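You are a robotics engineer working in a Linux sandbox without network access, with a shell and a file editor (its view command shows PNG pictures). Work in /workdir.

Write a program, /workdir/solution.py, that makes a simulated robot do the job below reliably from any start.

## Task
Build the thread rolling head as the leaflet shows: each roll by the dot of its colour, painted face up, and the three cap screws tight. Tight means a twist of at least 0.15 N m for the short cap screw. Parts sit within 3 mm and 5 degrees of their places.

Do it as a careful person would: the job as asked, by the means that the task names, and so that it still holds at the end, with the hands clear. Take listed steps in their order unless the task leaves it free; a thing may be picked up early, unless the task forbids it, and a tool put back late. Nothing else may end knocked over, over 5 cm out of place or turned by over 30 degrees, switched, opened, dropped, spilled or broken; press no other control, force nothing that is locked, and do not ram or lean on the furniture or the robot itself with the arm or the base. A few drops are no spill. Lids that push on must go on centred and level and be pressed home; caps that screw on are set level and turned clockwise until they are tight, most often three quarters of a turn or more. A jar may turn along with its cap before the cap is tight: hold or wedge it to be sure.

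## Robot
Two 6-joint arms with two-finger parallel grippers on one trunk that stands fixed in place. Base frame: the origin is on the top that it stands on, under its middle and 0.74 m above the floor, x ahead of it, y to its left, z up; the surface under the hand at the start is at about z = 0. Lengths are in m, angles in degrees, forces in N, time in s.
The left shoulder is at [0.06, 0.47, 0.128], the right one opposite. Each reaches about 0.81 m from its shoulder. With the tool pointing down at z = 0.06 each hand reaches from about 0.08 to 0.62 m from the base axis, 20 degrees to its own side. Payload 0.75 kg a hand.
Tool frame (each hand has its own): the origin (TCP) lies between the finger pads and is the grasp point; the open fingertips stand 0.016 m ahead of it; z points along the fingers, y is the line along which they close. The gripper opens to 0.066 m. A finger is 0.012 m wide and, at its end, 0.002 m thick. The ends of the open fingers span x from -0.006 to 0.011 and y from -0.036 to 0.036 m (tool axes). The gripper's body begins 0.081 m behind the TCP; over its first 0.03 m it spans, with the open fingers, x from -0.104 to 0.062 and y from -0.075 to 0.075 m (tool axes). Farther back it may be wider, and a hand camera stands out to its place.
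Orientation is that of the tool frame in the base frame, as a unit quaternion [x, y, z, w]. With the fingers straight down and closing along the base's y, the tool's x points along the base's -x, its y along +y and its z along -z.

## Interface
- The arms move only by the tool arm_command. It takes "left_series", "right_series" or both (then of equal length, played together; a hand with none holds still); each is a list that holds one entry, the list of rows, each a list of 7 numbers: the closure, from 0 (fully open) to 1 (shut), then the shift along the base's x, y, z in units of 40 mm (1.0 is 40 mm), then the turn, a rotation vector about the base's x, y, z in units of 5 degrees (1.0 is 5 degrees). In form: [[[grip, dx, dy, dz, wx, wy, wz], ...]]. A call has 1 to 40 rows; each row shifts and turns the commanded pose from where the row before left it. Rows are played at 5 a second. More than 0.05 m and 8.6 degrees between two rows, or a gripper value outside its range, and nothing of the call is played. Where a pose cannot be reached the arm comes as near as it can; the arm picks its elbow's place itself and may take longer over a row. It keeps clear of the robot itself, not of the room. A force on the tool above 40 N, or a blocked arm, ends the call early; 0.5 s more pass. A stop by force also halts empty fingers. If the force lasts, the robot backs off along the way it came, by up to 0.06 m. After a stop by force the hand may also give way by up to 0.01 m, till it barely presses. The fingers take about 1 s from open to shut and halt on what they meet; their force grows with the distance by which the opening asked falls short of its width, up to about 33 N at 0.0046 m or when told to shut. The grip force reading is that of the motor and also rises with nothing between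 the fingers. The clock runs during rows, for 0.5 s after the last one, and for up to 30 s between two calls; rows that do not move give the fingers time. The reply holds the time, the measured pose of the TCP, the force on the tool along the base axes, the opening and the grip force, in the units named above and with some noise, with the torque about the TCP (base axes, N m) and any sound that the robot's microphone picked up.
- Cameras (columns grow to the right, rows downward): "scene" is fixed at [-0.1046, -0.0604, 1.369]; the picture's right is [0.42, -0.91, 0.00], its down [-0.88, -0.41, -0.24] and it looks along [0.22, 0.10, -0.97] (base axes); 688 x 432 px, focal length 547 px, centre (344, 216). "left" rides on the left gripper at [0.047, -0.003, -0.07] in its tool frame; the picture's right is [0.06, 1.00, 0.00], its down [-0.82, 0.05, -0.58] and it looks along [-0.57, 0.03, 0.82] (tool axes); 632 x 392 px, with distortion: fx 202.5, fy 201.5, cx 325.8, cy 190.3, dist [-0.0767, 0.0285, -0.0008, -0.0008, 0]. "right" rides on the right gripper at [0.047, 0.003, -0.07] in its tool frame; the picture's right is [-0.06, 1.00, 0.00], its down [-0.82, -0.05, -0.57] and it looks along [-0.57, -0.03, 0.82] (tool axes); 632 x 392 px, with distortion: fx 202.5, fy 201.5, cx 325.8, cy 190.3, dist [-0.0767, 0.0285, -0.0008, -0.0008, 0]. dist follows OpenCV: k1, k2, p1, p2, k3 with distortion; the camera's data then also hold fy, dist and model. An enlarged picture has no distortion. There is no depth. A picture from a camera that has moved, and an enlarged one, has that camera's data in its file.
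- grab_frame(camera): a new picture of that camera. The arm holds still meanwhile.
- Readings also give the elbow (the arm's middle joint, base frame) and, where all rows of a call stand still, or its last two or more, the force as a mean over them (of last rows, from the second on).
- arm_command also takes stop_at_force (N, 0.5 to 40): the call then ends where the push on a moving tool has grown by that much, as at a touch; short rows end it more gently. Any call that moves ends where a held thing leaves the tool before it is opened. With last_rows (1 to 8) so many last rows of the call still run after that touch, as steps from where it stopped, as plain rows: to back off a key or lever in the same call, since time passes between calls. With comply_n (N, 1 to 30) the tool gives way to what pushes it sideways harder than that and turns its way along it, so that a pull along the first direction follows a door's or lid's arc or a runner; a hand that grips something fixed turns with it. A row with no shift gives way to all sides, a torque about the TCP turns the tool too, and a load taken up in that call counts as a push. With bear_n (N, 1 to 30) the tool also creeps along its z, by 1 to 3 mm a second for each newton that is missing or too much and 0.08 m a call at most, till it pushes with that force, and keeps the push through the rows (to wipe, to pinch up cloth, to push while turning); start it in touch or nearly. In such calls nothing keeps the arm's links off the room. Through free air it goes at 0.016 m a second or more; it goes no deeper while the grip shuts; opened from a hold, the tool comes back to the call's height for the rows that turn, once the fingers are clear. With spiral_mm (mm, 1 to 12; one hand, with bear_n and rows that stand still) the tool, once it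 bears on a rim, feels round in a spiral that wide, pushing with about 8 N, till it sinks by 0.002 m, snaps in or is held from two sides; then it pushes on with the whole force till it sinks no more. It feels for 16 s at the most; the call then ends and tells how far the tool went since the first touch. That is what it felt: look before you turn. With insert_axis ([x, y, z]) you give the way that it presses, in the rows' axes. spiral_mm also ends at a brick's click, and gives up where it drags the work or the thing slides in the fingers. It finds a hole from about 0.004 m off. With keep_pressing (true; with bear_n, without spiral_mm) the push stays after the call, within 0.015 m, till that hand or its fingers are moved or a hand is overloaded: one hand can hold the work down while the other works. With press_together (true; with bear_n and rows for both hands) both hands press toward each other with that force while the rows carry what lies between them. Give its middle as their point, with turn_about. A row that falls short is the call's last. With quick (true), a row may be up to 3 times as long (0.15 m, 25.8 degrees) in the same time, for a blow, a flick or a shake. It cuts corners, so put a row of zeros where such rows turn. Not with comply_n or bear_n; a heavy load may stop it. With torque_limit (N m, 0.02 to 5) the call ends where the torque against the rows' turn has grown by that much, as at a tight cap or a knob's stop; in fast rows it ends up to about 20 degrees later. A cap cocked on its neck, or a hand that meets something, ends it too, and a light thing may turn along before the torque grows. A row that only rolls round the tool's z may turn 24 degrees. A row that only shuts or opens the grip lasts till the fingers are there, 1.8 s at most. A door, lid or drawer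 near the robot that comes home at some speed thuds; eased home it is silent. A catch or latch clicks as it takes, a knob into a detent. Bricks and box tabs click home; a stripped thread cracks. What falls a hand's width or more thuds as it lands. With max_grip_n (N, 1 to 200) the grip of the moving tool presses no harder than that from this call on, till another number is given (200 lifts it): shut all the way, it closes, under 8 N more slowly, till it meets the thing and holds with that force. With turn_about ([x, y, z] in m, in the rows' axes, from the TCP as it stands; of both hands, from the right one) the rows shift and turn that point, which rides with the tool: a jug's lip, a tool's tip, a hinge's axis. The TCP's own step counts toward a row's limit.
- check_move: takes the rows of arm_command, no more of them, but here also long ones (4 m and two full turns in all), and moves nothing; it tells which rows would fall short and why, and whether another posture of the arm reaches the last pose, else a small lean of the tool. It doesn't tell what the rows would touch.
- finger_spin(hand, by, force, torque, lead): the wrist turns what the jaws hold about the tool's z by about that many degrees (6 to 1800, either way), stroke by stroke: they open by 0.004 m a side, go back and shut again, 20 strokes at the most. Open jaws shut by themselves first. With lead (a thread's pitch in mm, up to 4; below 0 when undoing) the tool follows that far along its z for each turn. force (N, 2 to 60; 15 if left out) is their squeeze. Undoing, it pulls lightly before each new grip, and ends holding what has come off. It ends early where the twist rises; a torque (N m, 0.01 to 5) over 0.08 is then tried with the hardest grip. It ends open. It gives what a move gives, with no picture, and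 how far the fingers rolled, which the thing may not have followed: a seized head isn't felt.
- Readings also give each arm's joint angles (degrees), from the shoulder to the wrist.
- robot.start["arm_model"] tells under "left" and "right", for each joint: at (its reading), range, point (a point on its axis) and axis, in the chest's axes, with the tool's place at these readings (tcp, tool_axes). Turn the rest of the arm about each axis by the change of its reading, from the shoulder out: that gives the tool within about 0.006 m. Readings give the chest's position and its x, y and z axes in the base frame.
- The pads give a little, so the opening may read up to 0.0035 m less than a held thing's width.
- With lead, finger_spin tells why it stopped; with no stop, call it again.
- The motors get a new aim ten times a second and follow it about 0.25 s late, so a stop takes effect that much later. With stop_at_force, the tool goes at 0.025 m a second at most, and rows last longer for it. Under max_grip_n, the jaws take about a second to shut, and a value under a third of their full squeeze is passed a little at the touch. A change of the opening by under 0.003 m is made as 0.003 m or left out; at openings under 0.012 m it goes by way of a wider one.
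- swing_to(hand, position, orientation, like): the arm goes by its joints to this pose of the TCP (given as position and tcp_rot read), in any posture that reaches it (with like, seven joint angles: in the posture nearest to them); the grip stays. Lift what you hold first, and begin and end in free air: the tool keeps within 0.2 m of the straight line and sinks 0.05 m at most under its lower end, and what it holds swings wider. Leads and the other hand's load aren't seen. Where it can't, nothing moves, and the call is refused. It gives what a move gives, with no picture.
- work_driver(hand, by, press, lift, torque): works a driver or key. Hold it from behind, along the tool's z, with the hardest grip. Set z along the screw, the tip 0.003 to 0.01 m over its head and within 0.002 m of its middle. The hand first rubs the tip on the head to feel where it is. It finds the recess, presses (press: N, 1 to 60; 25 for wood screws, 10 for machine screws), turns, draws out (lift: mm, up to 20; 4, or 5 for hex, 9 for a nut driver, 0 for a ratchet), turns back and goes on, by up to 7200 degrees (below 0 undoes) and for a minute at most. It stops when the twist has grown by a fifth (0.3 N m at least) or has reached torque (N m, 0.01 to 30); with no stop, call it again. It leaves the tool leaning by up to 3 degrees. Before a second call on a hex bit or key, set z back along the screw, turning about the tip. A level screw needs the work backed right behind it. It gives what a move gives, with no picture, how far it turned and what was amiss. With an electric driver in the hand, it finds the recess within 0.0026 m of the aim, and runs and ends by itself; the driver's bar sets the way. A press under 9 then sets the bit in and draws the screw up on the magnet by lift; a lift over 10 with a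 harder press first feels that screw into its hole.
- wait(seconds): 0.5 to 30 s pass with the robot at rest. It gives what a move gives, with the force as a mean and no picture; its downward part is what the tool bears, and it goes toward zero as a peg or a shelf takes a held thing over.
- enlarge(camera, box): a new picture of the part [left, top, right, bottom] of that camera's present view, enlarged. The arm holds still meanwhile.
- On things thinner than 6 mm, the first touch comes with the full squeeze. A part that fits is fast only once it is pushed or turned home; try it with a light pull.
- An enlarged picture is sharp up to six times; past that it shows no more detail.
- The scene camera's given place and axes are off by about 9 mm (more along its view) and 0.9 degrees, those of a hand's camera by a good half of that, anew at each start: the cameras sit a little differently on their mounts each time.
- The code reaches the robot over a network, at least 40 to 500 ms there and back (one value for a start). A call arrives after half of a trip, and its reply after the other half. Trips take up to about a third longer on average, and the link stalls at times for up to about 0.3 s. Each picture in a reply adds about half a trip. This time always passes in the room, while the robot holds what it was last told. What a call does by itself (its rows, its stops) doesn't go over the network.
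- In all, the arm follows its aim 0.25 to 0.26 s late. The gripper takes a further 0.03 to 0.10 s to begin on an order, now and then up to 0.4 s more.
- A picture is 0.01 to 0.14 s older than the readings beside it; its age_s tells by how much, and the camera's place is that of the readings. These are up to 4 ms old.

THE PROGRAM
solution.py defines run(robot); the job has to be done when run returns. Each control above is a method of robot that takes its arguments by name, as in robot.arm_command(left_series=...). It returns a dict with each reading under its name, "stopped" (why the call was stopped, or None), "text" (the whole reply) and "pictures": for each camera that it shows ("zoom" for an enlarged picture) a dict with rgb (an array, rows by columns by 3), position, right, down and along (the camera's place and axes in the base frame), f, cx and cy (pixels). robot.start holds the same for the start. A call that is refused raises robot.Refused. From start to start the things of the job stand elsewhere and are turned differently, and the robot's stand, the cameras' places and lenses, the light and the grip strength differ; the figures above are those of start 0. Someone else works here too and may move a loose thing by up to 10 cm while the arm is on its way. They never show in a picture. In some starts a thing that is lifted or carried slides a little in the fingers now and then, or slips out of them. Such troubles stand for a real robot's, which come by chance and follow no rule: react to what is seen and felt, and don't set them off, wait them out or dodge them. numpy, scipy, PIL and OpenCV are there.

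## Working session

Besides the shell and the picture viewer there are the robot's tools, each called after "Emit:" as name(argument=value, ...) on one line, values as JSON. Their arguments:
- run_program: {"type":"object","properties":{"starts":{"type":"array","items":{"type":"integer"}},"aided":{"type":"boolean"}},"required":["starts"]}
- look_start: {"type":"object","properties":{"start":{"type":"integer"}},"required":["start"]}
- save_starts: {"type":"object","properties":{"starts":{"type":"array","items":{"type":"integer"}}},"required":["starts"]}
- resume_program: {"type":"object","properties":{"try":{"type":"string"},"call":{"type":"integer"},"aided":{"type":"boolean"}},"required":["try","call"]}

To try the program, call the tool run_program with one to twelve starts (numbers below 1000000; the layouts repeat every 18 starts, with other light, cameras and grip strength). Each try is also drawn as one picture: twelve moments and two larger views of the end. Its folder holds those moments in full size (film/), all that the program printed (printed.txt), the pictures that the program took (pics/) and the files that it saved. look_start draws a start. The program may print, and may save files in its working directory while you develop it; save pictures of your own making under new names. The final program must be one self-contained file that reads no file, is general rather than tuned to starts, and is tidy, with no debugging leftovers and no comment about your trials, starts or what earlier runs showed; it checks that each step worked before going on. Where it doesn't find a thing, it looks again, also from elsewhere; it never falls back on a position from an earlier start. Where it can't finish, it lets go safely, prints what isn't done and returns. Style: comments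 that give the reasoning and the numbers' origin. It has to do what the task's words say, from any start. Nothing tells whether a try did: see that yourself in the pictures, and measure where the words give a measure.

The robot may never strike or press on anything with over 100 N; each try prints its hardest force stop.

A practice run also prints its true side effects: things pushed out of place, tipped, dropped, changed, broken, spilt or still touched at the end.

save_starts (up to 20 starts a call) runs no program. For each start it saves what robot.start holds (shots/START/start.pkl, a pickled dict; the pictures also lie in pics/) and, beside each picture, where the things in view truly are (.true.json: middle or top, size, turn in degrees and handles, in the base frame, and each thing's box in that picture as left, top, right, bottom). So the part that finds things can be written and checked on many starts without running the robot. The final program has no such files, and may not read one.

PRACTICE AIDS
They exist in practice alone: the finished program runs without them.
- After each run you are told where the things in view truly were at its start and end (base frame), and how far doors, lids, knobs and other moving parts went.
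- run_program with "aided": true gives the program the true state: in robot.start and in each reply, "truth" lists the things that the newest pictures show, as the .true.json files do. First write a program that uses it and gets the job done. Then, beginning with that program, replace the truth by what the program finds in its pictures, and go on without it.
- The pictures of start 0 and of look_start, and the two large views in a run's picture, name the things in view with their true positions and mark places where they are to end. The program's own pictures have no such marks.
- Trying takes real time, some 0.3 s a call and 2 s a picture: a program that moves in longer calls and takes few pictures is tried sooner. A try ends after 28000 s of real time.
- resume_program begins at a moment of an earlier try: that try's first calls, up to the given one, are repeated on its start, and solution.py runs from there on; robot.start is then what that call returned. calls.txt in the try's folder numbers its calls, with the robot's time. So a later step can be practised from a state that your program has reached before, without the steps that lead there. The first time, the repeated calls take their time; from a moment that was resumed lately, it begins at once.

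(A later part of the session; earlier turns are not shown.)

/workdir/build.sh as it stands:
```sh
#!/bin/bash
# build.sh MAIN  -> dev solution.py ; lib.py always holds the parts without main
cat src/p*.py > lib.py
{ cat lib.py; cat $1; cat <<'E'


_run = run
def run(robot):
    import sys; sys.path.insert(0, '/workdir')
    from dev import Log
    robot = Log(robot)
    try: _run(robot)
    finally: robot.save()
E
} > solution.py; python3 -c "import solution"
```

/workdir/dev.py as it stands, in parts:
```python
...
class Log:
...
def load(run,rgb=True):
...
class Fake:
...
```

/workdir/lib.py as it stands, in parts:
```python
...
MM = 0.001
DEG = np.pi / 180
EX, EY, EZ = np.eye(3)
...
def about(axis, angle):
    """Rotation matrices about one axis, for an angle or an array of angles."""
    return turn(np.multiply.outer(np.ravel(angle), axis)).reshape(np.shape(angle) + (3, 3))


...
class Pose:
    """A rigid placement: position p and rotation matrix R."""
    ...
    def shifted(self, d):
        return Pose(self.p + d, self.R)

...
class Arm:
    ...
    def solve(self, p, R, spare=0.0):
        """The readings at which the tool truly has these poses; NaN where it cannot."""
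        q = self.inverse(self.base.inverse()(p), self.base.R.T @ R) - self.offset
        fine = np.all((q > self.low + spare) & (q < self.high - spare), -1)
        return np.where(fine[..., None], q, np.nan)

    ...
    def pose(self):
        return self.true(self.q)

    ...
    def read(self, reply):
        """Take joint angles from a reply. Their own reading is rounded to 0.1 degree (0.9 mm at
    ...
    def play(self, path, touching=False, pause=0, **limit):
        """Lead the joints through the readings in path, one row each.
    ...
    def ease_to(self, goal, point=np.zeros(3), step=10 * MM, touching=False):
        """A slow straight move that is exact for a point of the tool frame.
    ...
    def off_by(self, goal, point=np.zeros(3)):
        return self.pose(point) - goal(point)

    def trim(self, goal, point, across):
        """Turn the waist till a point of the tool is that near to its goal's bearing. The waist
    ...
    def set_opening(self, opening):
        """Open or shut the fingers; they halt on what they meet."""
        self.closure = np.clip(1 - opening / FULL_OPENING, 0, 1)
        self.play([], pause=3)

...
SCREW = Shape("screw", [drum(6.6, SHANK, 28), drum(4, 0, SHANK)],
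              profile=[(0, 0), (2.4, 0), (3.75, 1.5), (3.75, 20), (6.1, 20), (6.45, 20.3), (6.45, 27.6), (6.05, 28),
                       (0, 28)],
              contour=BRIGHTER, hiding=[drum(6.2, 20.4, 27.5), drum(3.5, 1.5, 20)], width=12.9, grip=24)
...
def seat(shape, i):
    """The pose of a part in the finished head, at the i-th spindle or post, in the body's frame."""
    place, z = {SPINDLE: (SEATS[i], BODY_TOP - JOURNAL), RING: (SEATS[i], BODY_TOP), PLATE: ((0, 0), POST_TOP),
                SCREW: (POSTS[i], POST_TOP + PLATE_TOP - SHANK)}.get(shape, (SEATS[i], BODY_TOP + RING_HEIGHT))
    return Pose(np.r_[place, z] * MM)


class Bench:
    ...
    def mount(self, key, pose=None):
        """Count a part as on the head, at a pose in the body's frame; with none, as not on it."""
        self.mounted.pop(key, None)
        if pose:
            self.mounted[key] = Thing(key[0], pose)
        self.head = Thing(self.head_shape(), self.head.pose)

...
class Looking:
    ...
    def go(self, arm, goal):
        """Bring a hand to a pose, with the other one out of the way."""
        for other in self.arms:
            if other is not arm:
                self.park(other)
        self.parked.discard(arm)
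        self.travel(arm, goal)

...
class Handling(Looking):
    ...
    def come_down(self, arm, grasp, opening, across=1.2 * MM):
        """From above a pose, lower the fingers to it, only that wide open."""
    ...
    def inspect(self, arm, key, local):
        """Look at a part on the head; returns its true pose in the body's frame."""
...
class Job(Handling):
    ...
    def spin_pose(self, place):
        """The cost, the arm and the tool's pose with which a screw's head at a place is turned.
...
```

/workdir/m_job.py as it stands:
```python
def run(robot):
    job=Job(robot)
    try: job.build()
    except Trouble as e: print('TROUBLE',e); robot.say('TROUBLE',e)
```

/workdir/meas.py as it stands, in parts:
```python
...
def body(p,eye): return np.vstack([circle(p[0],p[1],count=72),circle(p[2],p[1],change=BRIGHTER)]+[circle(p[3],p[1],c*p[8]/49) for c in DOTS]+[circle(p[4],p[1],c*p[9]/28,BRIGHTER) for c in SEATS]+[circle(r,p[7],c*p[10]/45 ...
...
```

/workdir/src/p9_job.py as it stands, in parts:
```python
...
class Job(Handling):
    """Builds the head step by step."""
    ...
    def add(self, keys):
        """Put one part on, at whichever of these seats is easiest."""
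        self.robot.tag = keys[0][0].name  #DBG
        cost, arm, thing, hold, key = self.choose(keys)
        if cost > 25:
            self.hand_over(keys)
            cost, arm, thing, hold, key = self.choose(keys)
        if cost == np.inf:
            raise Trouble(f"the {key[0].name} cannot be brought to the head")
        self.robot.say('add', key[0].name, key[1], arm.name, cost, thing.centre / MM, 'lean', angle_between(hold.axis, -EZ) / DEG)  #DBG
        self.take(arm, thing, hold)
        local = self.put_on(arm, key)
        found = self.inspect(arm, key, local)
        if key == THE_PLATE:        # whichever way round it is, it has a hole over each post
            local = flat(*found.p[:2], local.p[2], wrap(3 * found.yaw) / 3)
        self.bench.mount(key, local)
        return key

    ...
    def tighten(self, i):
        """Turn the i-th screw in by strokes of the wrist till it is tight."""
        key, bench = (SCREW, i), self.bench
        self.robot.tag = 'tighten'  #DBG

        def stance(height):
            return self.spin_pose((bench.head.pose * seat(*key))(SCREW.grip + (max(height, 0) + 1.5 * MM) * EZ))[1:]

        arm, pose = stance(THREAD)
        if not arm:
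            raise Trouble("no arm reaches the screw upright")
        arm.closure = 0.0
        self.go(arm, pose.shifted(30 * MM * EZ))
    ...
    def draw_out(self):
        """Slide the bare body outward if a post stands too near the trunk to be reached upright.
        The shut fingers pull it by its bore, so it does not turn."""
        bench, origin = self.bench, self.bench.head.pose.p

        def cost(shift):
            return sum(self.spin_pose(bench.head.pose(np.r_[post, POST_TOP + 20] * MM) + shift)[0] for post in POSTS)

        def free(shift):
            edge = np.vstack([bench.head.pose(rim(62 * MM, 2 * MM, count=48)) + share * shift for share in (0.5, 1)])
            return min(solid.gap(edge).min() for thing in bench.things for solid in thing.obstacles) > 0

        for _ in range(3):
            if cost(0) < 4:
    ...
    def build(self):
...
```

```bash
cd /workdir && for s in 9 7; do echo == $s; tail -n 12 runs/017_start$s/say.txt | cut -c1-220; done; grep -h "draw out\|pulled\|calibrated\|^.*body" runs/017_start{2,7}/say.txt | cut -c1-200; tail -n 3 runs/017_start7/calls.txt; python3 - <<'E'
import pickle
lg,notes=pickle.load(open('/workdir/runs/017_start7/log.pkl','rb'))
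print(len(lg)-1); print(lg[-1][2]['text'][:1500]); print(lg[-1][2]['truth'][0])
E
```

```text
== 9
[245 476s]   lower to 33.5 [-0.3  0.2 34. ] [0.9 1.1 0.2] 35.3
[246 478s]   lower to 20.5 [-0.1  1.  21.2] [0.6 0.7 0.1] 35.3
[247 482s]   lower to -3.0 [-0.2  1.3  0.9] [0.2 1.7 9.9] 35.4
[251 488s]   head 0.96 0.59 [ 0.2 -0.1  0.2] [-0. -0. -0.]
[251 488s]   inspect yellow roll 0.58 1.0 [0.2 0.6 1.7] [-0.1  0.2 -0. ]
[251 488s] add plate 0 left 11.04 [ 42.6 310.9  10.9] lean 30.0
[254 499s]   look plate [(np.float64(0.97), np.float64(1.0)), (np.float64(0.97), np.float64(1.0))] [-0.5  0.   0.5] 0.13
[256 503s]     trim 0.53 [-0.5  0.1 -0.6]
[258 508s]     down [-0.  -1.  -0.1] [-74.9  -2.5 142.7 -16.8  65.1 -22.8]
[259 510s]   shut 36.0 33.0 [-0.3 -0.6  0. ]
[261 516s] STOP stopped in row 14 (left hand): the held thing left the tool; the commanded pose is now the measured one [] [ -67.9    2.   114.8  -19.6   52.6 -105. ] [ -65.4    5.6  104.7  -20.6   45.1 -137.4]
[261 516s] TROUBLE the left arm was stopped: stopped in row 14 (left hand): the held thing left the tool; the commanded pose is now the measured one
== 7
[249 454s]   lower to 33.5 [-0.3  0.2 33.3] [ 0.5 -0.2  0.6] 35.4
[250 457s]   lower to 20.5 [-0.1  0.2 20.3] [0.1 0.7 0.5] 35.4
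[251 460s]   lower to -3.0 [-0.1 -0.4  0.2] [ 2.   4.6 11.1] 35.4
[255 466s]   head 0.7 0.58 [-0.1 -0.4  0.7] [ 0.   0.  -0.8]
[255 466s]   inspect red roll 0.7 0.71 [-0.   0.4  0.5] [-0. -0. -0.]
[255 466s] add blue roll 1 left 5.8 [ 247.3 -126.7   13.4] lean 22.5
[257 471s]   look blue roll [(np.float64(1.0), np.float64(1.0)), (np.float64(1.0), np.float64(1.0))] [0.8 1.4 0.3] 0.16
[259 476s]     trim -0.69 [ 0.4  0.9 -4.1]
[261 480s]     down [ 0.8 -0.7  1.8] [-72.1  45.8  58.9  -2.   52.8   3.6]
[262 482s]   shut 35.4 21.2 [-0.9  0.4 -0.1]
[264 486s] STOP stopped in row 5 (left hand): the held thing left the tool; the commanded pose is now the measured one [] [-67.9  27.6  74.4  -6.2  60.4  23.7] [-51.8 -30.5 136.8 -24.1  75.9  99.2]
[264 486s] TROUBLE the left arm was stopped: stopped in row 5 (left hand): the held thing left the tool; the commanded pose is now the measured one
[36 50s] calibrated right 8 0.8 [-0.   0.3 -0.2  1.6 -2.3 -3.3]
[53 84s] calibrated left 8 0.76 [-0.  -0.1 -0.3 -2.8 -1.6 -0.1]
[53 84s] body [177.6  80.5   0. ] 137.08 then [-0.1 -0.2 -0.3] -0.02 right base [-2.  -6.1  1. ] [ 0.  -0.2 -1.4]
[53 84s] draw out [33.8 -9.1  0. ] 9.0 0.0 0.74
[60 104s]   pulled [-17.9  -2.2   0.5] [-8.4  9.4  5.5]
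[61 107s]   pulled [-16.6  -3.1   0.7] [-9.4  7.   5.6]
[65 113s] draw out [19.8  2.4 -0. ] 4.0 0.0 0.74
[72 126s]   pulled [-14.9  -1.8   0.6] [-8.   9.4  4.5]
[73 129s]   pulled [-14.4  -2.3   0.6] [-10.3   8.6   5.6]
[77 135s] draw out [19.3  2.8 -0. ] 4.0 0.0 0.74
[84 148s]   pulled [-14.2  -2.4   0.5] [-7.2  6.4  2.5]
[85 151s]   pulled [-14.1  -2.6   0.7] [-9.3  6.   3.5]
[36 52s] calibrated right 8 0.32 [-0.   0.3 -0.1  2.3 -0.1 -2.7]
[46 79s] STOP None ["left hand out of reach, approached as far as the arm can: row 14 (row 14: the arm would meet the robot's body; short by 0.008 m and 3.0 degrees)"] [ 65.2 -38.5 132.9   0.6 105.   
[47 85s] STOP None ["left hand out of reach, approached as far as the arm can: row 27 (row 27: the arm would meet the robot's body; short by 0.007 m and 4.0 degrees)"] [-76.5 -58.4 143.1   4.3  72.8  
[51 90s] calibrated left 6 0.35 [-0.   0.1  0.1  0.7  0.  -0.1]
[51 90s] body [139.4 272.6   0. ] 50.36 then [ 0.1 -0.3 -0.3] -0.02 right base [ 9.2 -0.6  2.3] [ 0.2 -0.3 -0.6]
262 481.5 s arm_command
263 484.0 s arm_command
264 486.4 s arm_command
264
time_s: 486.4
left_position: [0.2481, -0.0426, 0.1137]
left_tcp_rot: [0.693, 0.703, -0.105, 0.122]
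left_ft_force: [0.6, 0.0, -0.4]
left_torque: [0.0, 0.05, -0.03]
left_gripper_width: 0.0
left_finger_force: 14.6
left_joint angles: [67.8, 27.7, 0.0, 74.4, 6.2, 60.4, -23.7]
left_elbow: [0.132, 0.2919, 0.366]
right_position: [0.279, -0.4995, 0.2696]
right_tcp_rot: [0.02, 0.999, -0.027, 0.003]
right_ft_force: [-0.2, 0.4, -0.5]
right_torque: [0.01, -0.02, -0.02]
right_gripper_width: 0.066
right_finger_force: 0.1
right_joint angles: [-5.0, -25.9, 0.0, 107.2, -3.1, 98.2, -3.1]
right_elbow: [-0.0167, -0.4631, 0.4239]
left joints allow a turn about the tool's z of: [150.0, -200.0]
chest position: [-0.0001, 0.0, 0.128]
chest axes: [[1.0, 0.0, 0.0], [0.0, 1.0, 0.0], [0.0, 0.0, 1.0]]
stopped in row 5 (left hand): the held thing left the tool; the commanded pose is now the measured one
{'name': 'rolling head body', 'centre': [0.139, 0.272, 0.035], 'size': [0.112, 0.112, 0.069], 'yaw': 140.0, 'tilt': 0, 'foot_top_z': [0.0, 0.069]}
```

```bash
cd /workdir && cat >> dev.py <<'E'

def _named(G):
    o={('cls',k):v for k,v in G.items() if isinstance(v,type) and k in('Pose','Solid','Arm','Shape','Thing','Bench','Job','Handling','Looking','Recovering')}
    for k,v in G.items():
        for x in (v if isinstance(v,list) else [v]):
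            if type(x).__name__=='Shape' and k.isupper(): o['shape',x.name]=x
    return o
def dump_job(job,G,path):
    ids={id(v):k for k,v in _named(G).items()}; ids[id(job.robot)]=('robot',)
    class P(pickle.Pickler):
        def persistent_id(s,o): return ids.get(id(o))
    lens=[a.lens for a in job.arms]; rep=[a.reply for a in job.arms]
    for a in job.arms: a.lens={k:v for k,v in a.lens.items() if k!='rgb'}; a.reply={k:v for k,v in a.reply.items() if k!='pictures'}
    P(open(path,'wb')).dump(job.__dict__)
def load_job(robot,G,path,cls='Job'):
    N=_named(G); N[('robot',)]=robot
    class U(pickle.Unpickler):
        def persistent_load(s,k): return N[k]
    job=object.__new__(G[cls]); job.__dict__.update(U(open(path,'rb')).load()); return job
def _ck(s,job,G): dump_job(job,G,f'{s.dir}ck_{len(s.log)-1+s.base}.pkl')
Log.checkpoint=_ck; Log.dir=''; Log.base=0; Fake.checkpoint=lambda *a:None
class Replay:
    "returns the logged replies"
    class Refused(Exception): pass
    def __init__(s,run):
        s.lg,_,ps=load(run); s.start=s.lg[0][2]; s.k=0; s.ps={p['i']:p for p in ps}
    def __getattr__(s,n):
        def g(**kw):
            s.k+=1
            if s.k>=len(s.lg): raise EOFError
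            m,k2,r,_=s.lg[s.k]
            if m!=n: raise EOFError(f'call {s.k}: {n} but logged {m}')
            r=dict(r)
            if s.k in s.ps: r['pictures']={'zoom':s.ps[s.k]}
            return r
        return g
E
python3 - <<'E'
s=open('/workdir/src/p9_job.py').read()
s=s.replace("""        self.robot.tag = keys[0][0].name  #DBG
""","""        self.robot.tag = keys[0][0].name; self.robot.checkpoint(self, globals())  #DBG
""").replace("""        self.robot.tag = 'tighten'  #DBG
""","""        self.robot.tag = 'tighten'; self.robot.checkpoint(self, globals())  #DBG
""").replace("""        bench, origin = self.bench, self.bench.head.pose.p
""","""        bench, origin = self.bench, self.bench.head.pose.p
        self.robot.checkpoint(self, globals())  #DBG
""")
open('/workdir/src/p9_job.py','w').write(s)
E
./build.sh m_job.py; cat > replay.py <<'E'
import sys,os; from lib import *; import lib, dev
for run in sys.argv[1:]:
    run=os.path.abspath(run); os.makedirs('/tmp/rp',exist_ok=True); os.chdir('/tmp/rp')
    r=dev.Log(dev.Replay(run)); r.dir=run+'/'; r.save=lambda:None
    job=Job(r)
    try: job.build()
    except (Trouble,EOFError) as e: print(run,'end',repr(e),len(r.log)-1)
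    os.chdir('/workdir')
E
(time python3 replay.py runs/017_start6 runs/017_start8 runs/017_start9) 2>&1 | tail -n 8 & (python3 replay.py runs/017_start0 runs/017_start2 runs/017_start7) 2>&1 | tail -n 5; wait; ls runs/017_start6/ runs/017_start7
```

```text
/workdir/runs/017_start0 end Trouble('the screw is not on the head') 347
/workdir/runs/017_start2 end Trouble('the screw is not on the head') 509
/workdir/runs/017_start7 end Trouble('the left arm was stopped: stopped in row 5 (left hand): the held thing left the tool; the commanded pose is now the measured one') 264
/workdir/runs/017_start8 end Trouble('the head is not where it was') 424
/workdir/runs/017_start9 end Trouble('the left arm was stopped: stopped in row 14 (left hand): the held thing left the tool; the commanded pose is now the measured one') 261

real	1m27.856s
user	1m28.934s
sys	0m0.672s
runs/017_start6/:
calls.txt
ck_115.pkl
ck_138.pkl
ck_159.pkl
ck_180.pkl
ck_200.pkl
ck_223.pkl
ck_245.pkl
ck_265.pkl
ck_286.pkl
ck_307.pkl
ck_349.pkl
ck_404.pkl
ck_457.pkl
ck_53.pkl
ck_73.pkl
ck_96.pkl
film
film.png
log.pkl
pics
printed.txt
say.txt
solution.py

runs/017_start7:
calls.txt
ck_106.pkl
ck_128.pkl
ck_148.pkl
ck_168.pkl
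ck_193.pkl
ck_215.pkl
ck_235.pkl
ck_255.pkl
film
film.png
log.pkl
pics
printed.txt
say.txt
solution.py
```

```bash
cd /workdir && cat > tw.py <<'E'
import pickle,sys,numpy as np
run,a,b=sys.argv[1],int(sys.argv[2]),int(sys.argv[3])
lg,notes=pickle.load(open(run+'/log.pkl','rb'))
for i in range(a,b+1):
    n,kw,r,tag=lg[i]
    if n!='arm_command': continue
    h='left' if 'left_series' in kw else 'right'; rows=np.array(kw[h+'_series'][0])
    T=r['truth']; body=[t for t in T if 'body' in t['name']][0]
    print(i,len(rows),'g%.2f'%rows[0,0],'q6',r[h+'_joint angles'][6],'w',r[h+'_gripper_width']*1e3,'F',r[h+'_finger_force'],'tq',r[h+'_torque'][2],'| body',body['centre'][:2],body['yaw'],[(t['centre'][2],t['yaw'],t['tilt']) for t in T if 'cap screw' in t['name']],(r['stopped'] or '')[:60])
E
python3 tw.py runs/017_start6 391 400; python3 tw.py runs/017_start6 442 453;  python3 tw.py runs/017_start6 494 500; python3 tw.py runs/017_start8 413 420;  python3 tw.py runs/017_start2 445 449; python3 tw.py runs/017_start2 494 502
```

```text
391 6 g0.68 q6 157.9 w 20.8 F 0.1 tq 0.02 | body [0.292, 0.064] -100.0 [(0.072, -147.0, 0), (0.079, 18.0, 0), (0.079, 22.0, 0)] 
392 3 g1.00 q6 157.9 w 12.0 F 33.3 tq 0.0 | body [0.292, 0.064] -100.0 [(0.072, -147.0, 0), (0.079, 18.0, 0), (0.079, 22.0, 0)] 
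393 40 g1.00 q6 -150.5 w 12.0 F 32.8 tq 0.2 | body [0.292, 0.064] -100.0 [(0.071, -96.0, 0), (0.079, 18.0, 0), (0.079, 22.0, 0)] 
394 1 g1.00 q6 -158.9 w 12.200000000000001 F 33.0 tq 0.16 | body [0.292, 0.064] -100.0 [(0.071, -98.0, 0), (0.079, 18.0, 0), (0.079, 22.0, 0)] 
395 3 g0.68 q6 -160.0 w 21.1 F 0.1 tq -0.02 | body [0.292, 0.064] -100.0 [(0.071, -98.0, 0), (0.079, 18.0, 0), (0.079, 22.0, 0)] 
396 15 g0.68 q6 157.9 w 21.1 F 0.0 tq -0.01 | body [0.292, 0.064] -100.0 [(0.071, -98.0, 0), (0.079, 18.0, 0), (0.079, 22.0, 0)] 
397 3 g1.00 q6 158.0 w 11.4 F 32.6 tq -0.01 | body [0.292, 0.064] -100.0 [(0.071, -98.0, 0), (0.079, 18.0, 0), (0.079, 22.0, 0)] 
398 40 g1.00 q6 146.4 w 12.0 F 32.8 tq -0.06 | body [0.292, 0.064] -100.0 [(0.071, -98.0, 0), (0.079, 18.0, 0), (0.079, 22.0, 0)] stopped in row 4 (left hand): the torque grew by the amount 
399 3 g1.00 q6 146.6 w 12.0 F 33.0 tq -0.04 | body [0.292, 0.064] -100.0 [(0.071, -98.0, 0), (0.079, 18.0, 0), (0.079, 22.0, 0)] 
400 3 g0.68 q6 147.0 w 21.1 F 0.1 tq -0.02 | body [0.292, 0.064] -100.0 [(0.071, -98.0, 0), (0.079, 18.0, 0), (0.079, 22.0, 0)] 
442 6 g0.68 q6 158.7 w 21.1 F 0.1 tq 0.01 | body [0.292, 0.064] -100.0 [(0.071, -98.0, 0), (0.079, 18.0, 0), (0.072, -42.0, 0)] 
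443 3 g1.00 q6 158.7 w 10.4 F 33.1 tq 0.01 | body [0.292, 0.064] -100.0 [(0.071, -98.0, 0), (0.079, 18.0, 0), (0.072, -49.0, 0)] 
444 40 g1.00 q6 -150.3 w 10.7 F 33.5 tq 0.25 | body [0.292, 0.064] -100.0 [(0.071, -98.0, 0), (0.079, 18.0, 0), (0.071, 6.0, 0)] 
445 1 g1.00 q6 -157.8 w 10.9 F 33.1 tq 0.31 | body [0.292, 0.064] -100.0 [(0.071, -98.0, 0), (0.079, 18.0, 0), (0.071, 2.0, 0)] 
446 3 g0.68 q6 -159.9 w 20.8 F 0.1 tq 0.01 | body [0.292, 0.064] -100.0 [(0.071, -98.0, 0), (0.079, 18.0, 0), (0.071, 2.0, 0)] 
447 15 g0.68 q6 158.4 w 20.8 F 0.0 tq -0.02 | body [0.292, 0.064] -100.0 [(0.071, -98.0, 0), (0.079, 18.0, 0), (0.071, 2.0, 0)] 
448 6 g0.68 q6 158.6 w 20.8 F 0.1 tq 0.01 | body [0.292, 0.064] -100.0 [(0.071, -98.0, 0), (0.079, 18.0, 0), (0.071, 2.0, 0)] 
449 3 g1.00 q6 158.6 w 11.700000000000001 F 32.6 tq 0.01 | body [0.292, 0.064] -100.0 [(0.071, -98.0, 0), (0.079, 18.0, 0), (0.071, 2.0, 0)] 
450 40 g1.00 q6 -152.0 w 10.4 F 33.2 tq 0.03 | body [0.292, 0.064] -100.0 [(0.071, -98.0, 0), (0.079, 18.0, 0), (0.071, 0.0, 0)] 
451 1 g1.00 q6 -156.0 w 10.7 F 32.7 tq 0.0 | body [0.292, 0.064] -100.0 [(0.071, -98.0, 0), (0.079, 18.0, 0), (0.071, 0.0, 0)] stopped in row 1 (left hand): the torque grew by the amount 
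452 3 g1.00 q6 -155.8 w 10.4 F 33.3 tq 0.06 | body [0.292, 0.064] -100.0 [(0.071, -98.0, 0), (0.079, 18.0, 0), (0.071, 0.0, 0)] 
453 3 g0.68 q6 -155.8 w 20.5 F 0.1 tq -0.01 | body [0.292, 0.064] -100.0 [(0.071, -98.0, 0), (0.079, 18.0, 0), (0.071, 0.0, 0)] 
494 15 g0.68 q6 158.7 w 20.299999999999997 F 0.1 tq 0.03 | body [0.291, 0.065] -101.0 [(0.071, -99.0, 0), (0.072, -76.0, 0), (0.071, -1.0, 0)] 
495 6 g0.68 q6 159.0 w 20.299999999999997 F 0.1 tq 0.05 | body [0.291, 0.065] -101.0 [(0.071, -99.0, 0), (0.072, -76.0, 0), (0.071, -1.0, 0)] 
496 3 g1.00 q6 159.0 w 10.9 F 33.2 tq 0.02 | body [0.291, 0.065] -101.0 [(0.071, -99.0, 0), (0.072, -69.0, 0), (0.071, -1.0, 0)] 
497 40 g1.00 q6 -150.8 w 10.4 F 32.9 tq 0.14 | body [0.29, 0.064] -102.0 [(0.071, -100.0, 0), (0.071, 6.0, 0), (0.071, -1.0, 0)] 
498 1 g1.00 q6 -159.7 w 0.0 F 22.7 tq 0.01 | body [0.288, 0.066] -104.0 [(0.071, -102.0, 0), (0.071, 4.0, 0), (0.071, -4.0, 0)] stopped in row 1 (left hand): the held thing left the tool; 
499 3 g1.00 q6 -159.7 w 0.0 F 23.5 tq -0.03 | body [0.288, 0.066] -104.0 [(0.071, -102.0, 0), (0.071, 4.0, 0), (0.071, -4.0, 0)] 
500 3 g0.68 q6 -159.7 w 21.1 F 0.0 tq 0.0 | body [0.288, 0.066] -104.0 [(0.071, -102.0, 0), (0.071, 4.0, 0), (0.071, -4.0, 0)] 
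413 40 g1.00 q6 -150.0 w 11.9 F 33.6 tq 0.02 | body [0.371, 0.072] 118.0 [(0.079, 43.0, 0), (0.072, -71.0, 0), (0.079, -94.0, 0)] 
414 1 g1.00 q6 -158.3 w 11.9 F 33.6 tq -0.01 | body [0.371, 0.072] 118.0 [(0.079, 43.0, 0), (0.072, -79.0, 0), (0.079, -94.0, 0)] 
415 3 g0.68 q6 -158.3 w 20.7 F 0.0 tq 0.01 | body [0.371, 0.072] 118.0 [(0.079, 43.0, 0), (0.072, -79.0, 0), (0.079, -94.0, 0)] 
416 15 g0.68 q6 159.7 w 20.7 F 0.1 tq -0.03 | body [0.371, 0.072] 118.0 [(0.079, 43.0, 0), (0.072, -79.0, 0), (0.079, -94.0, 0)] 
417 3 g1.00 q6 159.9 w 11.9 F 33.0 tq -0.03 | body [0.371, 0.072] 118.0 [(0.079, 43.0, 0), (0.072, -79.0, 0), (0.079, -94.0, 0)] 
418 40 g1.00 q6 18.9 w 0.0 F 26.2 tq 0.01 | body [0.375, 0.069] 123.0 [(0.079, 48.0, 0), (0.071, -143.0, 0), (0.079, -89.0, 0)] stopped in row 19 (left hand): the held thing left the tool;
419 3 g1.00 q6 18.9 w 0.0 F 25.7 tq 0.02 | body [0.375, 0.069] 123.0 [(0.079, 48.0, 0), (0.071, -143.0, 0), (0.079, -89.0, 0)] 
420 3 g0.68 q6 19.2 w 21.1 F 0.1 tq 0.0 | body [0.375, 0.069] 123.0 [(0.079, 48.0, 0), (0.071, -143.0, 0), (0.079, -89.0, 0)] 
445 6 g0.68 q6 159.4 w 20.5 F 0.1 tq -0.04 | body [0.191, 0.073] -133.0 [(0.072, -138.0, 0), (0.079, -18.0, 0), (0.081, 46.0, 27)] 
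446 3 g1.00 q6 159.6 w 12.0 F 27.2 tq -0.07 | body [0.191, 0.073] -133.0 [(0.072, -136.0, 0), (0.079, -18.0, 0), (0.081, 46.0, 27)] 
447 40 g1.00 q6 -151.8 w 0.0 F 21.1 tq -0.01 | body [0.188, 0.077] -130.0 [(0.071, -34.0, 0), (0.079, -16.0, 0), (0.081, 50.0, 29)] stopped in row 40 (left hand): the held thing left the tool;
448 3 g1.00 q6 -151.8 w 0.0 F 20.9 tq 0.02 | body [0.188, 0.077] -130.0 [(0.071, -34.0, 0), (0.079, -16.0, 0), (0.081, 50.0, 29)] 
449 3 g0.68 q6 -151.8 w 21.1 F 0.1 tq -0.01 | body [0.188, 0.077] -130.0 [(0.071, -34.0, 0), (0.079, -16.0, 0), (0.081, 50.0, 29)] 
494 3 g1.00 q6 159.7 w 12.0 F 27.4 tq -0.01 | body [0.188, 0.077] -130.0 [(0.071, -34.0, 0), (0.072, -136.0, 0), (0.081, 50.0, 29)] 
495 40 g1.00 q6 -151.0 w 11.6 F 27.2 tq 0.12 | body [0.188, 0.077] -130.0 [(0.071, -34.0, 0), (0.071, -76.0, 0), (0.081, 50.0, 29)] 
496 1 g1.00 q6 -158.8 w 11.0 F 27.1 tq 0.02 | body [0.188, 0.077] -130.0 [(0.071, -34.0, 0), (0.071, -77.0, 0), (0.081, 50.0, 29)] 
497 3 g0.68 q6 -159.7 w 20.7 F 0.1 tq 0.0 | body [0.188, 0.077] -130.0 [(0.071, -34.0, 0), (0.071, -77.0, 0), (0.081, 50.0, 29)] 
498 15 g0.68 q6 159.8 w 20.7 F 0.1 tq -0.05 | body [0.188, 0.077] -130.0 [(0.071, -34.0, 0), (0.071, -77.0, 0), (0.081, 50.0, 29)] 
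499 3 g1.00 q6 160.2 w 11.799999999999999 F 27.1 tq -0.03 | body [0.188, 0.077] -130.0 [(0.071, -34.0, 0), (0.071, -77.0, 0), (0.081, 50.0, 29)] 
500 40 g1.00 q6 83.0 w 0.0 F 21.2 tq -0.01 | body [0.189, 0.078] -130.0 [(0.071, -34.0, 0), (0.071, -88.0, 0), (0.081, 50.0, 29)] stopped in row 11 (left hand): the held thing left the tool;
501 3 g1.00 q6 83.0 w 0.0 F 21.1 tq -0.01 | body [0.189, 0.078] -130.0 [(0.071, -34.0, 0), (0.071, -88.0, 0), (0.081, 50.0, 29)] 
502 3 g0.68 q6 83.0 w 21.1 F 0.1 tq -0.01 | body [0.189, 0.078] -130.0 [(0.071, -34.0, 0), (0.071, -88.0, 0), (0.081, 50.0, 29)] 
```

```bash
cd /workdir && cat > m_tq.py <<'E'
def run(robot):
    from dev import load_job
    job=load_job(robot,globals(),'/workdir/runs/017_start6/ck_457.pkl'); bench=job.bench
    key=(SCREW,0); arm=job.left
    def tr():
        T=robot.truth or []; b=[t for t in T if 'body' in t['name']]
        return [t['yaw'] for t in T if 'cap screw' in t['name']], b and (b[0]['centre'][:2], b[0]['yaw'])
    def stance(roll,x,up):
        c=(bench.head.pose*seat(*key))(SCREW.grip+up*MM*EZ); pose=job.spin_pose(c)[2]
        R=pose.R@about(EZ,roll*DEG-arm.solve(pose.p,pose.R)[5]); return Pose(c-R@np.array([x,0,13])*MM,R), np.array([x,0,13])*MM
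    job.go(arm,stance(0,0,0)[0].shifted(30*MM*EZ))
    job.inspect(arm,key,seat(*key)); bench.mount(key,seat(*key))
    job.come_down(arm,stance(0,3,1)[0],SCREW.width+8*MM,.6*MM)
    roll=0
    for x,up,way,n,step in ((3,.5,-1,8,5),(3,.5,1,24,4),(0,.5,-1,8,5),(0,.5,1,24,4)):
        g,pt=stance(roll,x,up); arm.ease_to(g,pt); arm.trim(g,pt,.6*MM); arm.set_opening(0)
        robot.say('GRIP',x,way,arm.off_by(g,pt)/MM,arm.opening/MM,tr())
        out=[]
        for k in range(n):
            roll+=way*step; g,pt=stance(roll,x,up)
            try: arm.play([arm.solve(g.p,g.R)] if x else [arm.q*(1,1,1,1,1,0)+roll*DEG*np.eye(6)[5]],True,pause=2)
            except Trouble as e: robot.say('T',e); break
            out.append(f"{roll}:{arm.q[5]/DEG:.0f}/{tr()[0][0]:.0f} t{arm.reply['left_torque'][2]*100:.0f} w{arm.opening/MM:.1f}")
        robot.say(' | '.join(out),arm.off_by(g,pt)/MM,tr())
        arm.set_opening(SCREW.width+8*MM)
    g,pt=stance(0,0,.5); arm.ease_to(g,pt); arm.trim(g,pt,.6*MM)
    r=robot.finger_spin(hand='left',by=90,force=33,torque=.25); robot.say(r['text'].split('\n')[-3:],r['left_gripper_width'],tr())
E
./build.sh m_tq.py
```

```text
(no output)
```

Emit:
resume_program(try="017_start6", call=457, aided=true)

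```text
start 6: the program ran to its end; ended at 1119 s after 87 calls; force stops 0; side effects: none; picture: runs/018_start6/film.png
truly, at the start (base frame, m): rolling head body middle [0.292, 0.064, 0.035], turned -99.0 degrees; roll spindle middle [0.313, 0.288, 0.036], turned -73.0 degrees; bronze thrust ring middle [0.458, 0.205, 0.004], turned 76.0 degrees; red thread roll middle [0.177, 0.017, 0.013], turned -100.0 degrees; roll spindle middle [0.326, 0.246, 0.036], turned -73.0 degrees; bronze thrust ring middle [0.155, 0.181, 0.004], turned -17.0 degrees; yellow thread roll middle [0.286, -0.134, 0.013], turned 1.0 degrees; roll spindle middle [0.338, 0.204, 0.036], turned -73.0 degrees; bronze thrust ring middle [0.215, 0.334, 0.004], turned -51.0 degrees; blue thread roll middle [0.264, -0.061, 0.013], turned -19.0 degrees; front plate middle [0.467, 0.382, 0.011], turned -70.0 degrees; short cap screw middle [0.427, -0.014, 0.005], turned -1.0 degrees; short cap screw middle [0.37, -0.108, 0.019], turned -90.0 degrees; short cap screw middle [0.535, -0.08, 0.005], turned -107.0 degrees; yellow hex key middle [0.37, -0.196, 0.065], turned 0.0 degrees; screw block middle [0.37, -0.13, 0.028], turned -90.0 degrees
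truly, at the end (base frame, m): rolling head body middle [0.292, 0.064, 0.035], turned -100.0 degrees; roll spindle middle [0.265, 0.069, 0.052], turned -162.0 degrees; bronze thrust ring middle [0.31, 0.086, 0.038], turned 62.0 degrees; red thread roll middle [0.265, 0.069, 0.056], turned -110.0 degrees; roll spindle middle [0.31, 0.086, 0.052], turned -113.0 degrees; yellow thread roll middle [0.31, 0.085, 0.056], turned -53.0 degrees; roll spindle middle [0.302, 0.038, 0.052], turned -55.0 degrees; bronze thrust ring middle [0.302, 0.038, 0.038], turned -13.0 degrees; blue thread roll middle [0.303, 0.037, 0.056], turned 31.0 degrees; front plate middle [0.3, 0.063, 0.08], turned -100.0 degrees; short cap screw middle [0.337, 0.057, 0.071], turned -109.0 degrees; short cap screw middle [0.264, 0.03, 0.079], turned 18.0 degrees; short cap screw middle [0.277, 0.106, 0.071], turned 1.0 degrees; spindle block middle [0.326, 0.246, 0.011], turned -73.0 degrees; screw block middle [0.37, -0.13, 0.028], turned -90.0 degrees; yellow hex key middle [0.37, -0.196, 0.065], turned 0.0 degrees
```

```bash
cd /workdir && grep -v trim runs/018_start6/say.txt | cut -c1-900
```

```text
[3 974s]   head 0.96 0.15 [-0.  -0.1 -0.1] [-0.  0. -0.]
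[3 974s]   plate 0.72 0.67 [-0.2 -0.  69.7] 0.07 [0.  0.1 0.6]
[3 974s]   inspect screw 1.0 0.66 [ 0.1 -0.1  0.3] [-0. -0.  0.]
[8 985s]     down [-0.5  0.4 -1.6] [-55.9  31.   70.8  -1.3  78.1   0.3]
[11 990s] GRIP 3 -1 [ 0.5 -0.5  1.2] 11.7 ([-98.0, 18.0, 0.0], ([0.292, 0.064], -100.0))
[19 1001s] -5:-4/-94 t-14 w11.7 | -10:-10/-89 t-7 w11.7 | -15:-15/-83 t-2 w11.7 | -20:-20/-78 t-4 w11.7 | -25:-24/-74 t-1 w11.7 | -30:-30/-68 t-5 w11.7 | -35:-35/-63 t-9 w11.7 | -40:-40/-58 t-3 w11.7 [0.7 0.2 0.8] ([-58.0, 18.0, 0.0], ([0.292, 0.064], -100.0))
[22 1006s] GRIP 3 1 [-0.3  0.4 -1. ] 11.7 ([-59.0, 18.0, 0.0], ([0.292, 0.064], -100.0))
[46 1040s] -36:-36/-62 t1 w11.7 | -32:-32/-66 t3 w11.7 | -28:-28/-70 t5 w11.7 | -24:-24/-74 t4 w11.7 | -20:-20/-77 t5 w11.7 | -16:-16/-82 t3 w11.7 | -12:-13/-85 t4 w11.7 | -8:-8/-88 t10 w11.7 | -4:-5/-90 t4 w11.7 | 0:-1/-91 t6 w11.4 | 4:3/-92 t8 w11.4 | 8:7/-92 t7 w11.4 | 12:11/-93 t12 w11.4 | 16:15/-93 t10 w11.4 | 20:19/-94 t7 w11.4 | 24:23/-95 t13 w11.7 | 28:27/-96 t16 w11.7 | 32:30/-97 t18 w12.0 | 36:34/-98 t18 w12.0 | 40:38/-98 t16 w12.2 | 44:43/-99 t9 w12.2 | 48:47/-99 t7 w12.2 | 52:51/-99 t10 w12.0 | 56:55/-99 t4 w12.0 [-0.3  0.4 -0.2] ([-99.0, 18.0, 1.0], ([0.292, 0.064], -100.0))
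[49 1045s] GRIP 0 -1 [ 0.   0.8 -1. ] 12.0 ([-99.0, 18.0, 1.0], ([0.292, 0.064], -100.0))
[57 1056s] 51:52/-95 t-13 w12.0 | 46:46/-90 t-10 w12.0 | 41:41/-85 t-4 w12.0 | 36:36/-79 t-5 w12.0 | 31:31/-74 t-5 w12.0 | 26:26/-70 t-3 w12.0 | 21:21/-64 t-3 w12.0 | 16:16/-59 t-2 w12.0 [ 0.3  0.9 -0.9] ([-59.0, 18.0, 1.0], ([0.292, 0.064], -100.0))
[60 1061s] GRIP 0 1 [ 0.9 -0.8  2.4] 11.7 ([-59.0, 18.0, 1.0], ([0.292, 0.064], -100.0))
[84 1094s] 20:19/-62 t-1 w11.7 | 24:23/-66 t-1 w11.7 | 28:28/-70 t1 w11.7 | 32:31/-73 t6 w11.7 | 36:35/-77 t1 w11.7 | 40:40/-78 t0 w11.4 | 44:44/-72 t3 w10.7 | 48:48/-74 t2 w10.7 | 52:51/-78 t3 w10.7 | 56:55/-82 t6 w10.7 | 60:59/-85 t8 w10.7 | 64:63/-88 t8 w10.4 | 68:67/-91 t9 w10.4 | 72:70/-95 t16 w10.7 | 76:74/-98 t21 w10.7 | 80:78/-101 t22 w10.7 | 84:82/-103 t27 w10.7 | 88:86/-105 t29 w10.9 | 92:90/-106 t27 w11.2 | 96:94/-107 t26 w11.4 | 100:98/-107 t20 w11.7 | 104:102/-108 t20 w11.7 | 108:106/-108 t17 w12.0 | 112:110/-108 t14 w12.0 [-2.4  0.2  2.2] ([-108.0, 18.0, 1.0], ([0.292, 0.064], -100.0))
[87 1119s] ['chest axes: [[1.0, 0.0, 0.0], [0.0, 1.0, 0.0], [0.0, 0.0, 1.0]]', 'fingers rolled: 90.0', 'strokes: 2'] 0.02 ([-109.0, 18.0, 1.0], ([0.292, 0.064], -100.0))
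```

```bash
cd /workdir && python3 - <<'E'
import pickle,glob,numpy as np
for f in sorted(glob.glob('runs/*/log.pkl')):
    try: lg=pickle.load(open(f,'rb'))
    except Exception as e: continue
    if isinstance(lg,tuple): lg=lg[0]
    o=[]
    for h in('left','right'):
        v=[r[h+'_finger_force'] for n,kw,r,*_ in lg if h+'_finger_force' in r and r[h+'_gripper_width']>.008 and r[h+'_finger_force']>8]
        o.append(round(np.median(v),1) if v else None)
    if any(o): print(f.split('/')[1],o,end='; ')
E
python3 - <<'E'
s=open('/workdir/m_tq.py').read()
a=s.index("    for x,up,way"); 
s=s[:a]+'''    for x,up in ((3,3),(3,4.5),(3,2),(1.5,3),(4.5,3)):
      for way,n,step in ((-1,1,45),(1,1,0),(1,22,5)):
        if step==0: continue
        g,pt=stance(roll,x,up); arm.ease_to(g,pt); arm.trim(g,pt,.6*MM); arm.set_opening(0)
        out=[f'GRIP x{x} up{up} {np.round(arm.off_by(g,pt)/MM,1)} w{arm.opening/MM:.1f} {tr()[0][0]}']
        for k in range(n):
            path=[arm.solve(g.p,g.R) for g,_ in [stance(roll+way*s,x,up) for s in np.arange(5,step+1,5)]]; roll+=way*step; g,pt=stance(roll,x,up)
            try: arm.play(path,True,pause=1)
            except Trouble as e: robot.say('T',e); break
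            out.append(f"{tr()[0][0]:.0f} t{arm.reply['left_torque'][2]*100:.0f} w{arm.opening/MM:.1f}")
        robot.say('|'.join(out),arm.off_by(g,pt)/MM,tr())
        arm.set_opening(SCREW.width+8*MM)
      roll=0; arm.roll(-arm.q[5],23*DEG)
'''
open('/workdir/m_tq.py','w').write(s)
E
./build.sh m_tq.py
```

```text
012_start0 [np.float64(32.9), None]; 012_start9 [np.float64(33.0), None]; 015_start0 [np.float64(33.0), np.float64(32.8)]; 015_start6 [np.float64(33.0), np.float64(33.2)]; 015_start8 [np.float64(33.0), None]; 015_start9 [np.float64(33.0), None]; 017_start0 [np.float64(33.0), np.float64(33.0)]; 017_start2 [np.float64(27.0), np.float64(26.9)]; 017_start6 [np.float64(33.0), np.float64(33.0)]; 017_start7 [np.float64(21.1), None]; 017_start8 [np.float64(33.0), np.float64(33.0)]; 017_start9 [np.float64(32.9), np.float64(33.1)]; 018_start6 [np.float64(32.9), None]; 
```

Emit:
resume_program(try="017_start6", call=457, aided=true)

```text
start 6: the program ran to its end; ended at 1199 s after 164 calls; force stops 0; side effects: rh screw0 is still touched; picture: runs/019_start6/film.png
truly, at the start (base frame, m): rolling head body middle [0.292, 0.064, 0.035], turned -99.0 degrees; roll spindle middle [0.313, 0.288, 0.036], turned -73.0 degrees; bronze thrust ring middle [0.458, 0.205, 0.004], turned 76.0 degrees; red thread roll middle [0.177, 0.017, 0.013], turned -100.0 degrees; roll spindle middle [0.326, 0.246, 0.036], turned -73.0 degrees; bronze thrust ring middle [0.155, 0.181, 0.004], turned -17.0 degrees; yellow thread roll middle [0.286, -0.134, 0.013], turned 1.0 degrees; roll spindle middle [0.338, 0.204, 0.036], turned -73.0 degrees; bronze thrust ring middle [0.215, 0.334, 0.004], turned -51.0 degrees; blue thread roll middle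 [0.264, -0.061, 0.013], turned -19.0 degrees; front plate middle [0.467, 0.382, 0.011], turned -70.0 degrees; short cap screw middle [0.427, -0.014, 0.005], turned -1.0 degrees; short cap screw middle [0.37, -0.108, 0.019], turned -90.0 degrees; short cap screw middle [0.535, -0.08, 0.005], turned -107.0 degrees; yellow hex key middle [0.37, -0.196, 0.065], turned 0.0 degrees; screw block middle [0.37, -0.13, 0.028], turned -90.0 degrees
truly, at the end (base frame, m): rolling head body middle [0.292, 0.064, 0.035], turned -100.0 degrees; roll spindle middle [0.265, 0.069, 0.052], turned -163.0 degrees; red thread roll middle [0.265, 0.068, 0.056], turned -111.0 degrees; roll spindle middle [0.31, 0.085, 0.052], turned -114.0 degrees; yellow thread roll middle [0.31, 0.085, 0.056], turned -54.0 degrees; roll spindle middle [0.302, 0.037, 0.052], turned -55.0 degrees; blue thread roll middle [0.302, 0.037, 0.056], turned 31.0 degrees; front plate middle [0.3, 0.062, 0.08], turned -101.0 degrees; short cap screw middle [0.337, 0.056, 0.071], turned -110.0 degrees; short cap screw middle [0.263, 0.03, 0.079], turned 18.0 degrees; short cap screw middle [0.277, 0.106, 0.071], turned 0.0 degrees; screw block middle [0.37, -0.13, 0.028], turned -90.0 degrees; spindle block middle [0.326, 0.246, 0.011], turned -73.0 degrees; yellow hex key middle [0.37, -0.196, 0.065], turned 0.0 degrees; leaflet middle [0.665, 0.148, 0.133], turned -90.0 degrees
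```

```bash
cd /workdir && grep -v trim runs/019_start6/say.txt | cut -c1-900 | tail -n 12
```

```text
[3 974s]   inspect screw 1.0 0.66 [ 0.1 -0.1  0.2] [ 0.1 -0.1 -0. ]
[9 986s]     down [ 0.  -0.   2.2] [-55.9  30.7  70.6  -1.2  78.3  -0.2]
[12 992s] GRIP x3 up3 [ 0.6 -0.2 -0.6] w11.4 -98.0|-53 t3 w11.4 [ 0.7  0.1 -0.5] ([-53.0, 18.0, 0.0], ([0.292, 0.064], -100.0))
[38 1025s] GRIP x3 up3 [ 0.   0.3 -0.7] w11.4 -52.0|-45 t4 w10.7|-50 t3 w10.7|-55 t2 w10.7|-60 t-1 w10.7|-65 t1 w10.7|-70 t0 w10.7|-75 t-2 w10.7|-80 t7 w10.7|-84 t3 w10.7|-89 t5 w10.4|-92 t14 w10.4|-97 t22 w10.7|-100 t27 w10.7|-103 t29 w10.7|-106 t30 w10.9|-107 t27 w11.2|-107 t23 w11.7|-108 t23 w11.7|-108 t16 w12.0|-108 t12 w12.0|-108 t6 w12.0|-108 t8 w11.7 [ 0.  -0.2  0.1] ([-108.0, 18.0, 0.0], ([0.292, 0.064], -100.0))
[43 1035s] GRIP x3 up4.5 [0.  0.2 0.7] w11.7 -108.0|-104 t-26 w10.7 [ 1.5 -0.   0.9] ([-104.0, 18.0, 0.0], ([0.292, 0.064], -100.0))
[68 1066s] GRIP x3 up4.5 [-0.1  0.1  0.2] w10.7 -104.0|-104 t10 w10.4|-104 t22 w10.7|-106 t26 w10.9|-106 t28 w11.2|-107 t24 w11.4|-107 t24 w11.7|-107 t14 w11.7|-107 t13 w12.0|-108 t9 w11.7|-108 t-1 w11.7|-108 t0 w11.2|-107 t-5 w10.9|-107 t-3 w10.7|-107 t16 w10.4|-108 t27 w10.7|-108 t27 w10.9|-109 t24 w11.2|-109 t22 w11.7|-109 t19 w11.7|-110 t17 w11.7|-110 t6 w11.7|-110 t2 w11.7 [ 0.2 -0.2  0.1] ([-110.0, 18.0, 0.0], ([0.292, 0.064], -100.0))
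[73 1076s] GRIP x3 up2 [ 0.4 -0.2 -1.1] w12.2 -110.0|-109 t-16 w11.4 [ 1.6 -0.1 -0.6] ([-109.0, 18.0, 0.0], ([0.292, 0.064], -100.0))
[98 1108s] GRIP x3 up2 [-0.4  0.2 -0.8] w11.7 -109.0|-109 t14 w11.4|-109 t9 w11.4|-109 t12 w11.4|-109 t13 w11.7|-109 t18 w11.7|-109 t20 w12.0|-110 t16 w12.0|-110 t16 w12.2|-110 t15 w12.2|-110 t5 w12.0|-110 t4 w12.0|-110 t11 w11.7|-110 t-7 w10.9|-110 t8 w10.7|-110 t25 w10.7|-110 t31 w10.9|-111 t31 w11.2|-111 t24 w11.7|-111 t19 w12.0|-112 t19 w12.0|-112 t11 w12.0|-112 t11 w12.0 [0.3 0.1 0.9] ([-112.0, 18.0, 0.0], ([0.292, 0.064], -100.0))
[103 1117s] GRIP x1.5 up3 [ 0.6 -0.4  0.6] w12.0 -112.0|-106 t-29 w10.7 [0.4 0.  0.7] ([-106.0, 18.0, 0.0], ([0.292, 0.064], -100.0))
[129 1150s] GRIP x1.5 up3 [0.5 0.  0.7] w10.7 -106.0|-106 t2 w10.7|-106 t20 w10.4|-107 t29 w10.7|-107 t26 w11.2|-108 t28 w11.4|-108 t19 w11.7|-108 t18 w11.7|-108 t11 w12.0|-108 t7 w11.7|-108 t5 w11.7|-108 t-1 w11.4|-108 t-1 w10.9|-108 t-5 w10.7|-108 t16 w10.4|-109 t28 w10.7|-109 t25 w10.9|-110 t28 w11.2|-110 t22 w11.7|-110 t15 w11.7|-110 t13 w11.7|-111 t9 w11.7|-111 t10 w11.7 [-0.5 -1.   1.3] ([-111.0, 18.0, 0.0], ([0.292, 0.064], -100.0))
[134 1160s] GRIP x4.5 up3 [ 0.8 -0.7  0.1] w12.0 -111.0|-105 t-23 w10.7 [-0.3  0.1  0.3] ([-105.0, 18.0, 0.0], ([0.292, 0.064], -100.0))
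[162 1196s] GRIP x4.5 up3 [ 1.6 -0.3  0.8] w10.7 -105.0|-105 t8 w10.4|-105 t27 w10.7|-107 t31 w10.7|-107 t29 w11.2|-108 t24 w11.4|-108 t20 w11.7|-108 t18 w11.7|-108 t11 w12.0|-108 t7 w11.7|-108 t4 w11.7|-108 t-4 w11.2|-108 t-2 w10.9|-108 t-3 w10.7|-108 t11 w10.4|-108 t30 w10.7|-109 t31 w10.9|-110 t27 w11.2|-110 t18 w11.7|-110 t16 w11.7|-110 t17 w11.7|-110 t9 w11.7|-110 t5 w11.7 [-0.5 -1.3  1.3] ([-110.0, 18.0, 0.0], ([0.292, 0.064], -100.0))
```

```bash
cd /workdir && python3 - <<'E'
s=open('/workdir/m_tq.py').read()
a=s.index("    for x,up in"); 
s=s[:a]+'''    x,up=2.5,3.5
    def grip(roll,force):
        arm.roll(roll*DEG-arm.q[5],23*DEG)
        g,pt=stance(roll,x,up); arm.ease_to(g,pt); arm.trim(g,pt,.8*MM); arm.closure=1.; arm.play([],pause=5,max_grip_n=force)
    def sweep(a,b,step,pause=1):
        path=[arm.solve(g.p,g.R) for g,_ in [stance(s,x,up) for s in np.linspace(a,b,int(abs(b-a)/step)+1)[1:]]]
        arm.play(path,True,pause=pause)
        return f"{tr()[0][0]:.0f} t{arm.reply['left_torque'][2]*100:.0f} w{arm.opening/MM:.1f} F{arm.reply['left_finger_force']:.0f}"
    for mode in ('slow','sweep','fast'):
        grip(0,200); out=[mode,sweep(0,-60,6)]; arm.set_opening(SCREW.width+8*MM); grip(-60,20)
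        if mode=='slow': out+=[sweep(a,a+6,6) for a in range(-60,60,6)]
        if mode=='sweep': out+=[sweep(a,a+60,8) for a in range(-60,120,60)]+[sweep(120,150,3)]
        if mode=='fast':
            x=0; arm.set_opening(SCREW.width+8*MM); grip(-60,20)
            for k in range(3):
                arm.roll(69*DEG,23.4*DEG); out.append(f"{tr()[0][0]:.0f} t{arm.reply['left_torque'][2]*100:.0f} w{arm.opening/MM:.1f}")
        robot.say('|'.join(out),tr())
        arm.set_opening(SCREW.width+8*MM)
'''
open('/workdir/m_tq.py','w').write(s)
E
./build.sh m_tq.py
```

```text
(no output)
```

Emit:
resume_program(try="017_start6", call=457, aided=true)

```text
start 6: the program ran to its end; ended at 1099 s after 72 calls; force stops 0; side effects: none; picture: runs/020_start6/film.png
truly, at the start (base frame, m): rolling head body middle [0.292, 0.064, 0.035], turned -99.0 degrees; roll spindle middle [0.313, 0.288, 0.036], turned -73.0 degrees; bronze thrust ring middle [0.458, 0.205, 0.004], turned 76.0 degrees; red thread roll middle [0.177, 0.017, 0.013], turned -100.0 degrees; roll spindle middle [0.326, 0.246, 0.036], turned -73.0 degrees; bronze thrust ring middle [0.155, 0.181, 0.004], turned -17.0 degrees; yellow thread roll middle [0.286, -0.134, 0.013], turned 1.0 degrees; roll spindle middle [0.338, 0.204, 0.036], turned -73.0 degrees; bronze thrust ring middle [0.215, 0.334, 0.004], turned -51.0 degrees; blue thread roll middle [0.264, -0.061, 0.013], turned -19.0 degrees; front plate middle [0.467, 0.382, 0.011], turned -70.0 degrees; short cap screw middle [0.427, -0.014, 0.005], turned -1.0 degrees; short cap screw middle [0.37, -0.108, 0.019], turned -90.0 degrees; short cap screw middle [0.535, -0.08, 0.005], turned -107.0 degrees; yellow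 hex key middle [0.37, -0.196, 0.065], turned 0.0 degrees; screw block middle [0.37, -0.13, 0.028], turned -90.0 degrees
truly, at the end (base frame, m): rolling head body middle [0.293, 0.063, 0.035], turned -101.0 degrees; roll spindle middle [0.266, 0.068, 0.052], turned -164.0 degrees; red thread roll middle [0.266, 0.068, 0.056], turned -111.0 degrees; roll spindle middle [0.312, 0.084, 0.052], turned -115.0 degrees; yellow thread roll middle [0.311, 0.084, 0.056], turned -55.0 degrees; roll spindle middle [0.303, 0.036, 0.052], turned -56.0 degrees; blue thread roll middle [0.303, 0.036, 0.056], turned 30.0 degrees; front plate middle [0.301, 0.061, 0.08], turned -101.0 degrees; short cap screw middle [0.338, 0.054, 0.071], turned -98.0 degrees; short cap screw middle [0.264, 0.029, 0.079], turned 17.0 degrees; short cap screw middle [0.279, 0.106, 0.071], turned -1.0 degrees; screw block middle [0.37, -0.13, 0.028], turned -90.0 degrees; spindle block middle [0.326, 0.246, 0.011], turned -73.0 degrees; yellow hex key middle [0.37, -0.196, 0.065], turned 0.0 degrees; leaflet middle [0.665, 0.148, 0.133], turned -90.0 degrees
```

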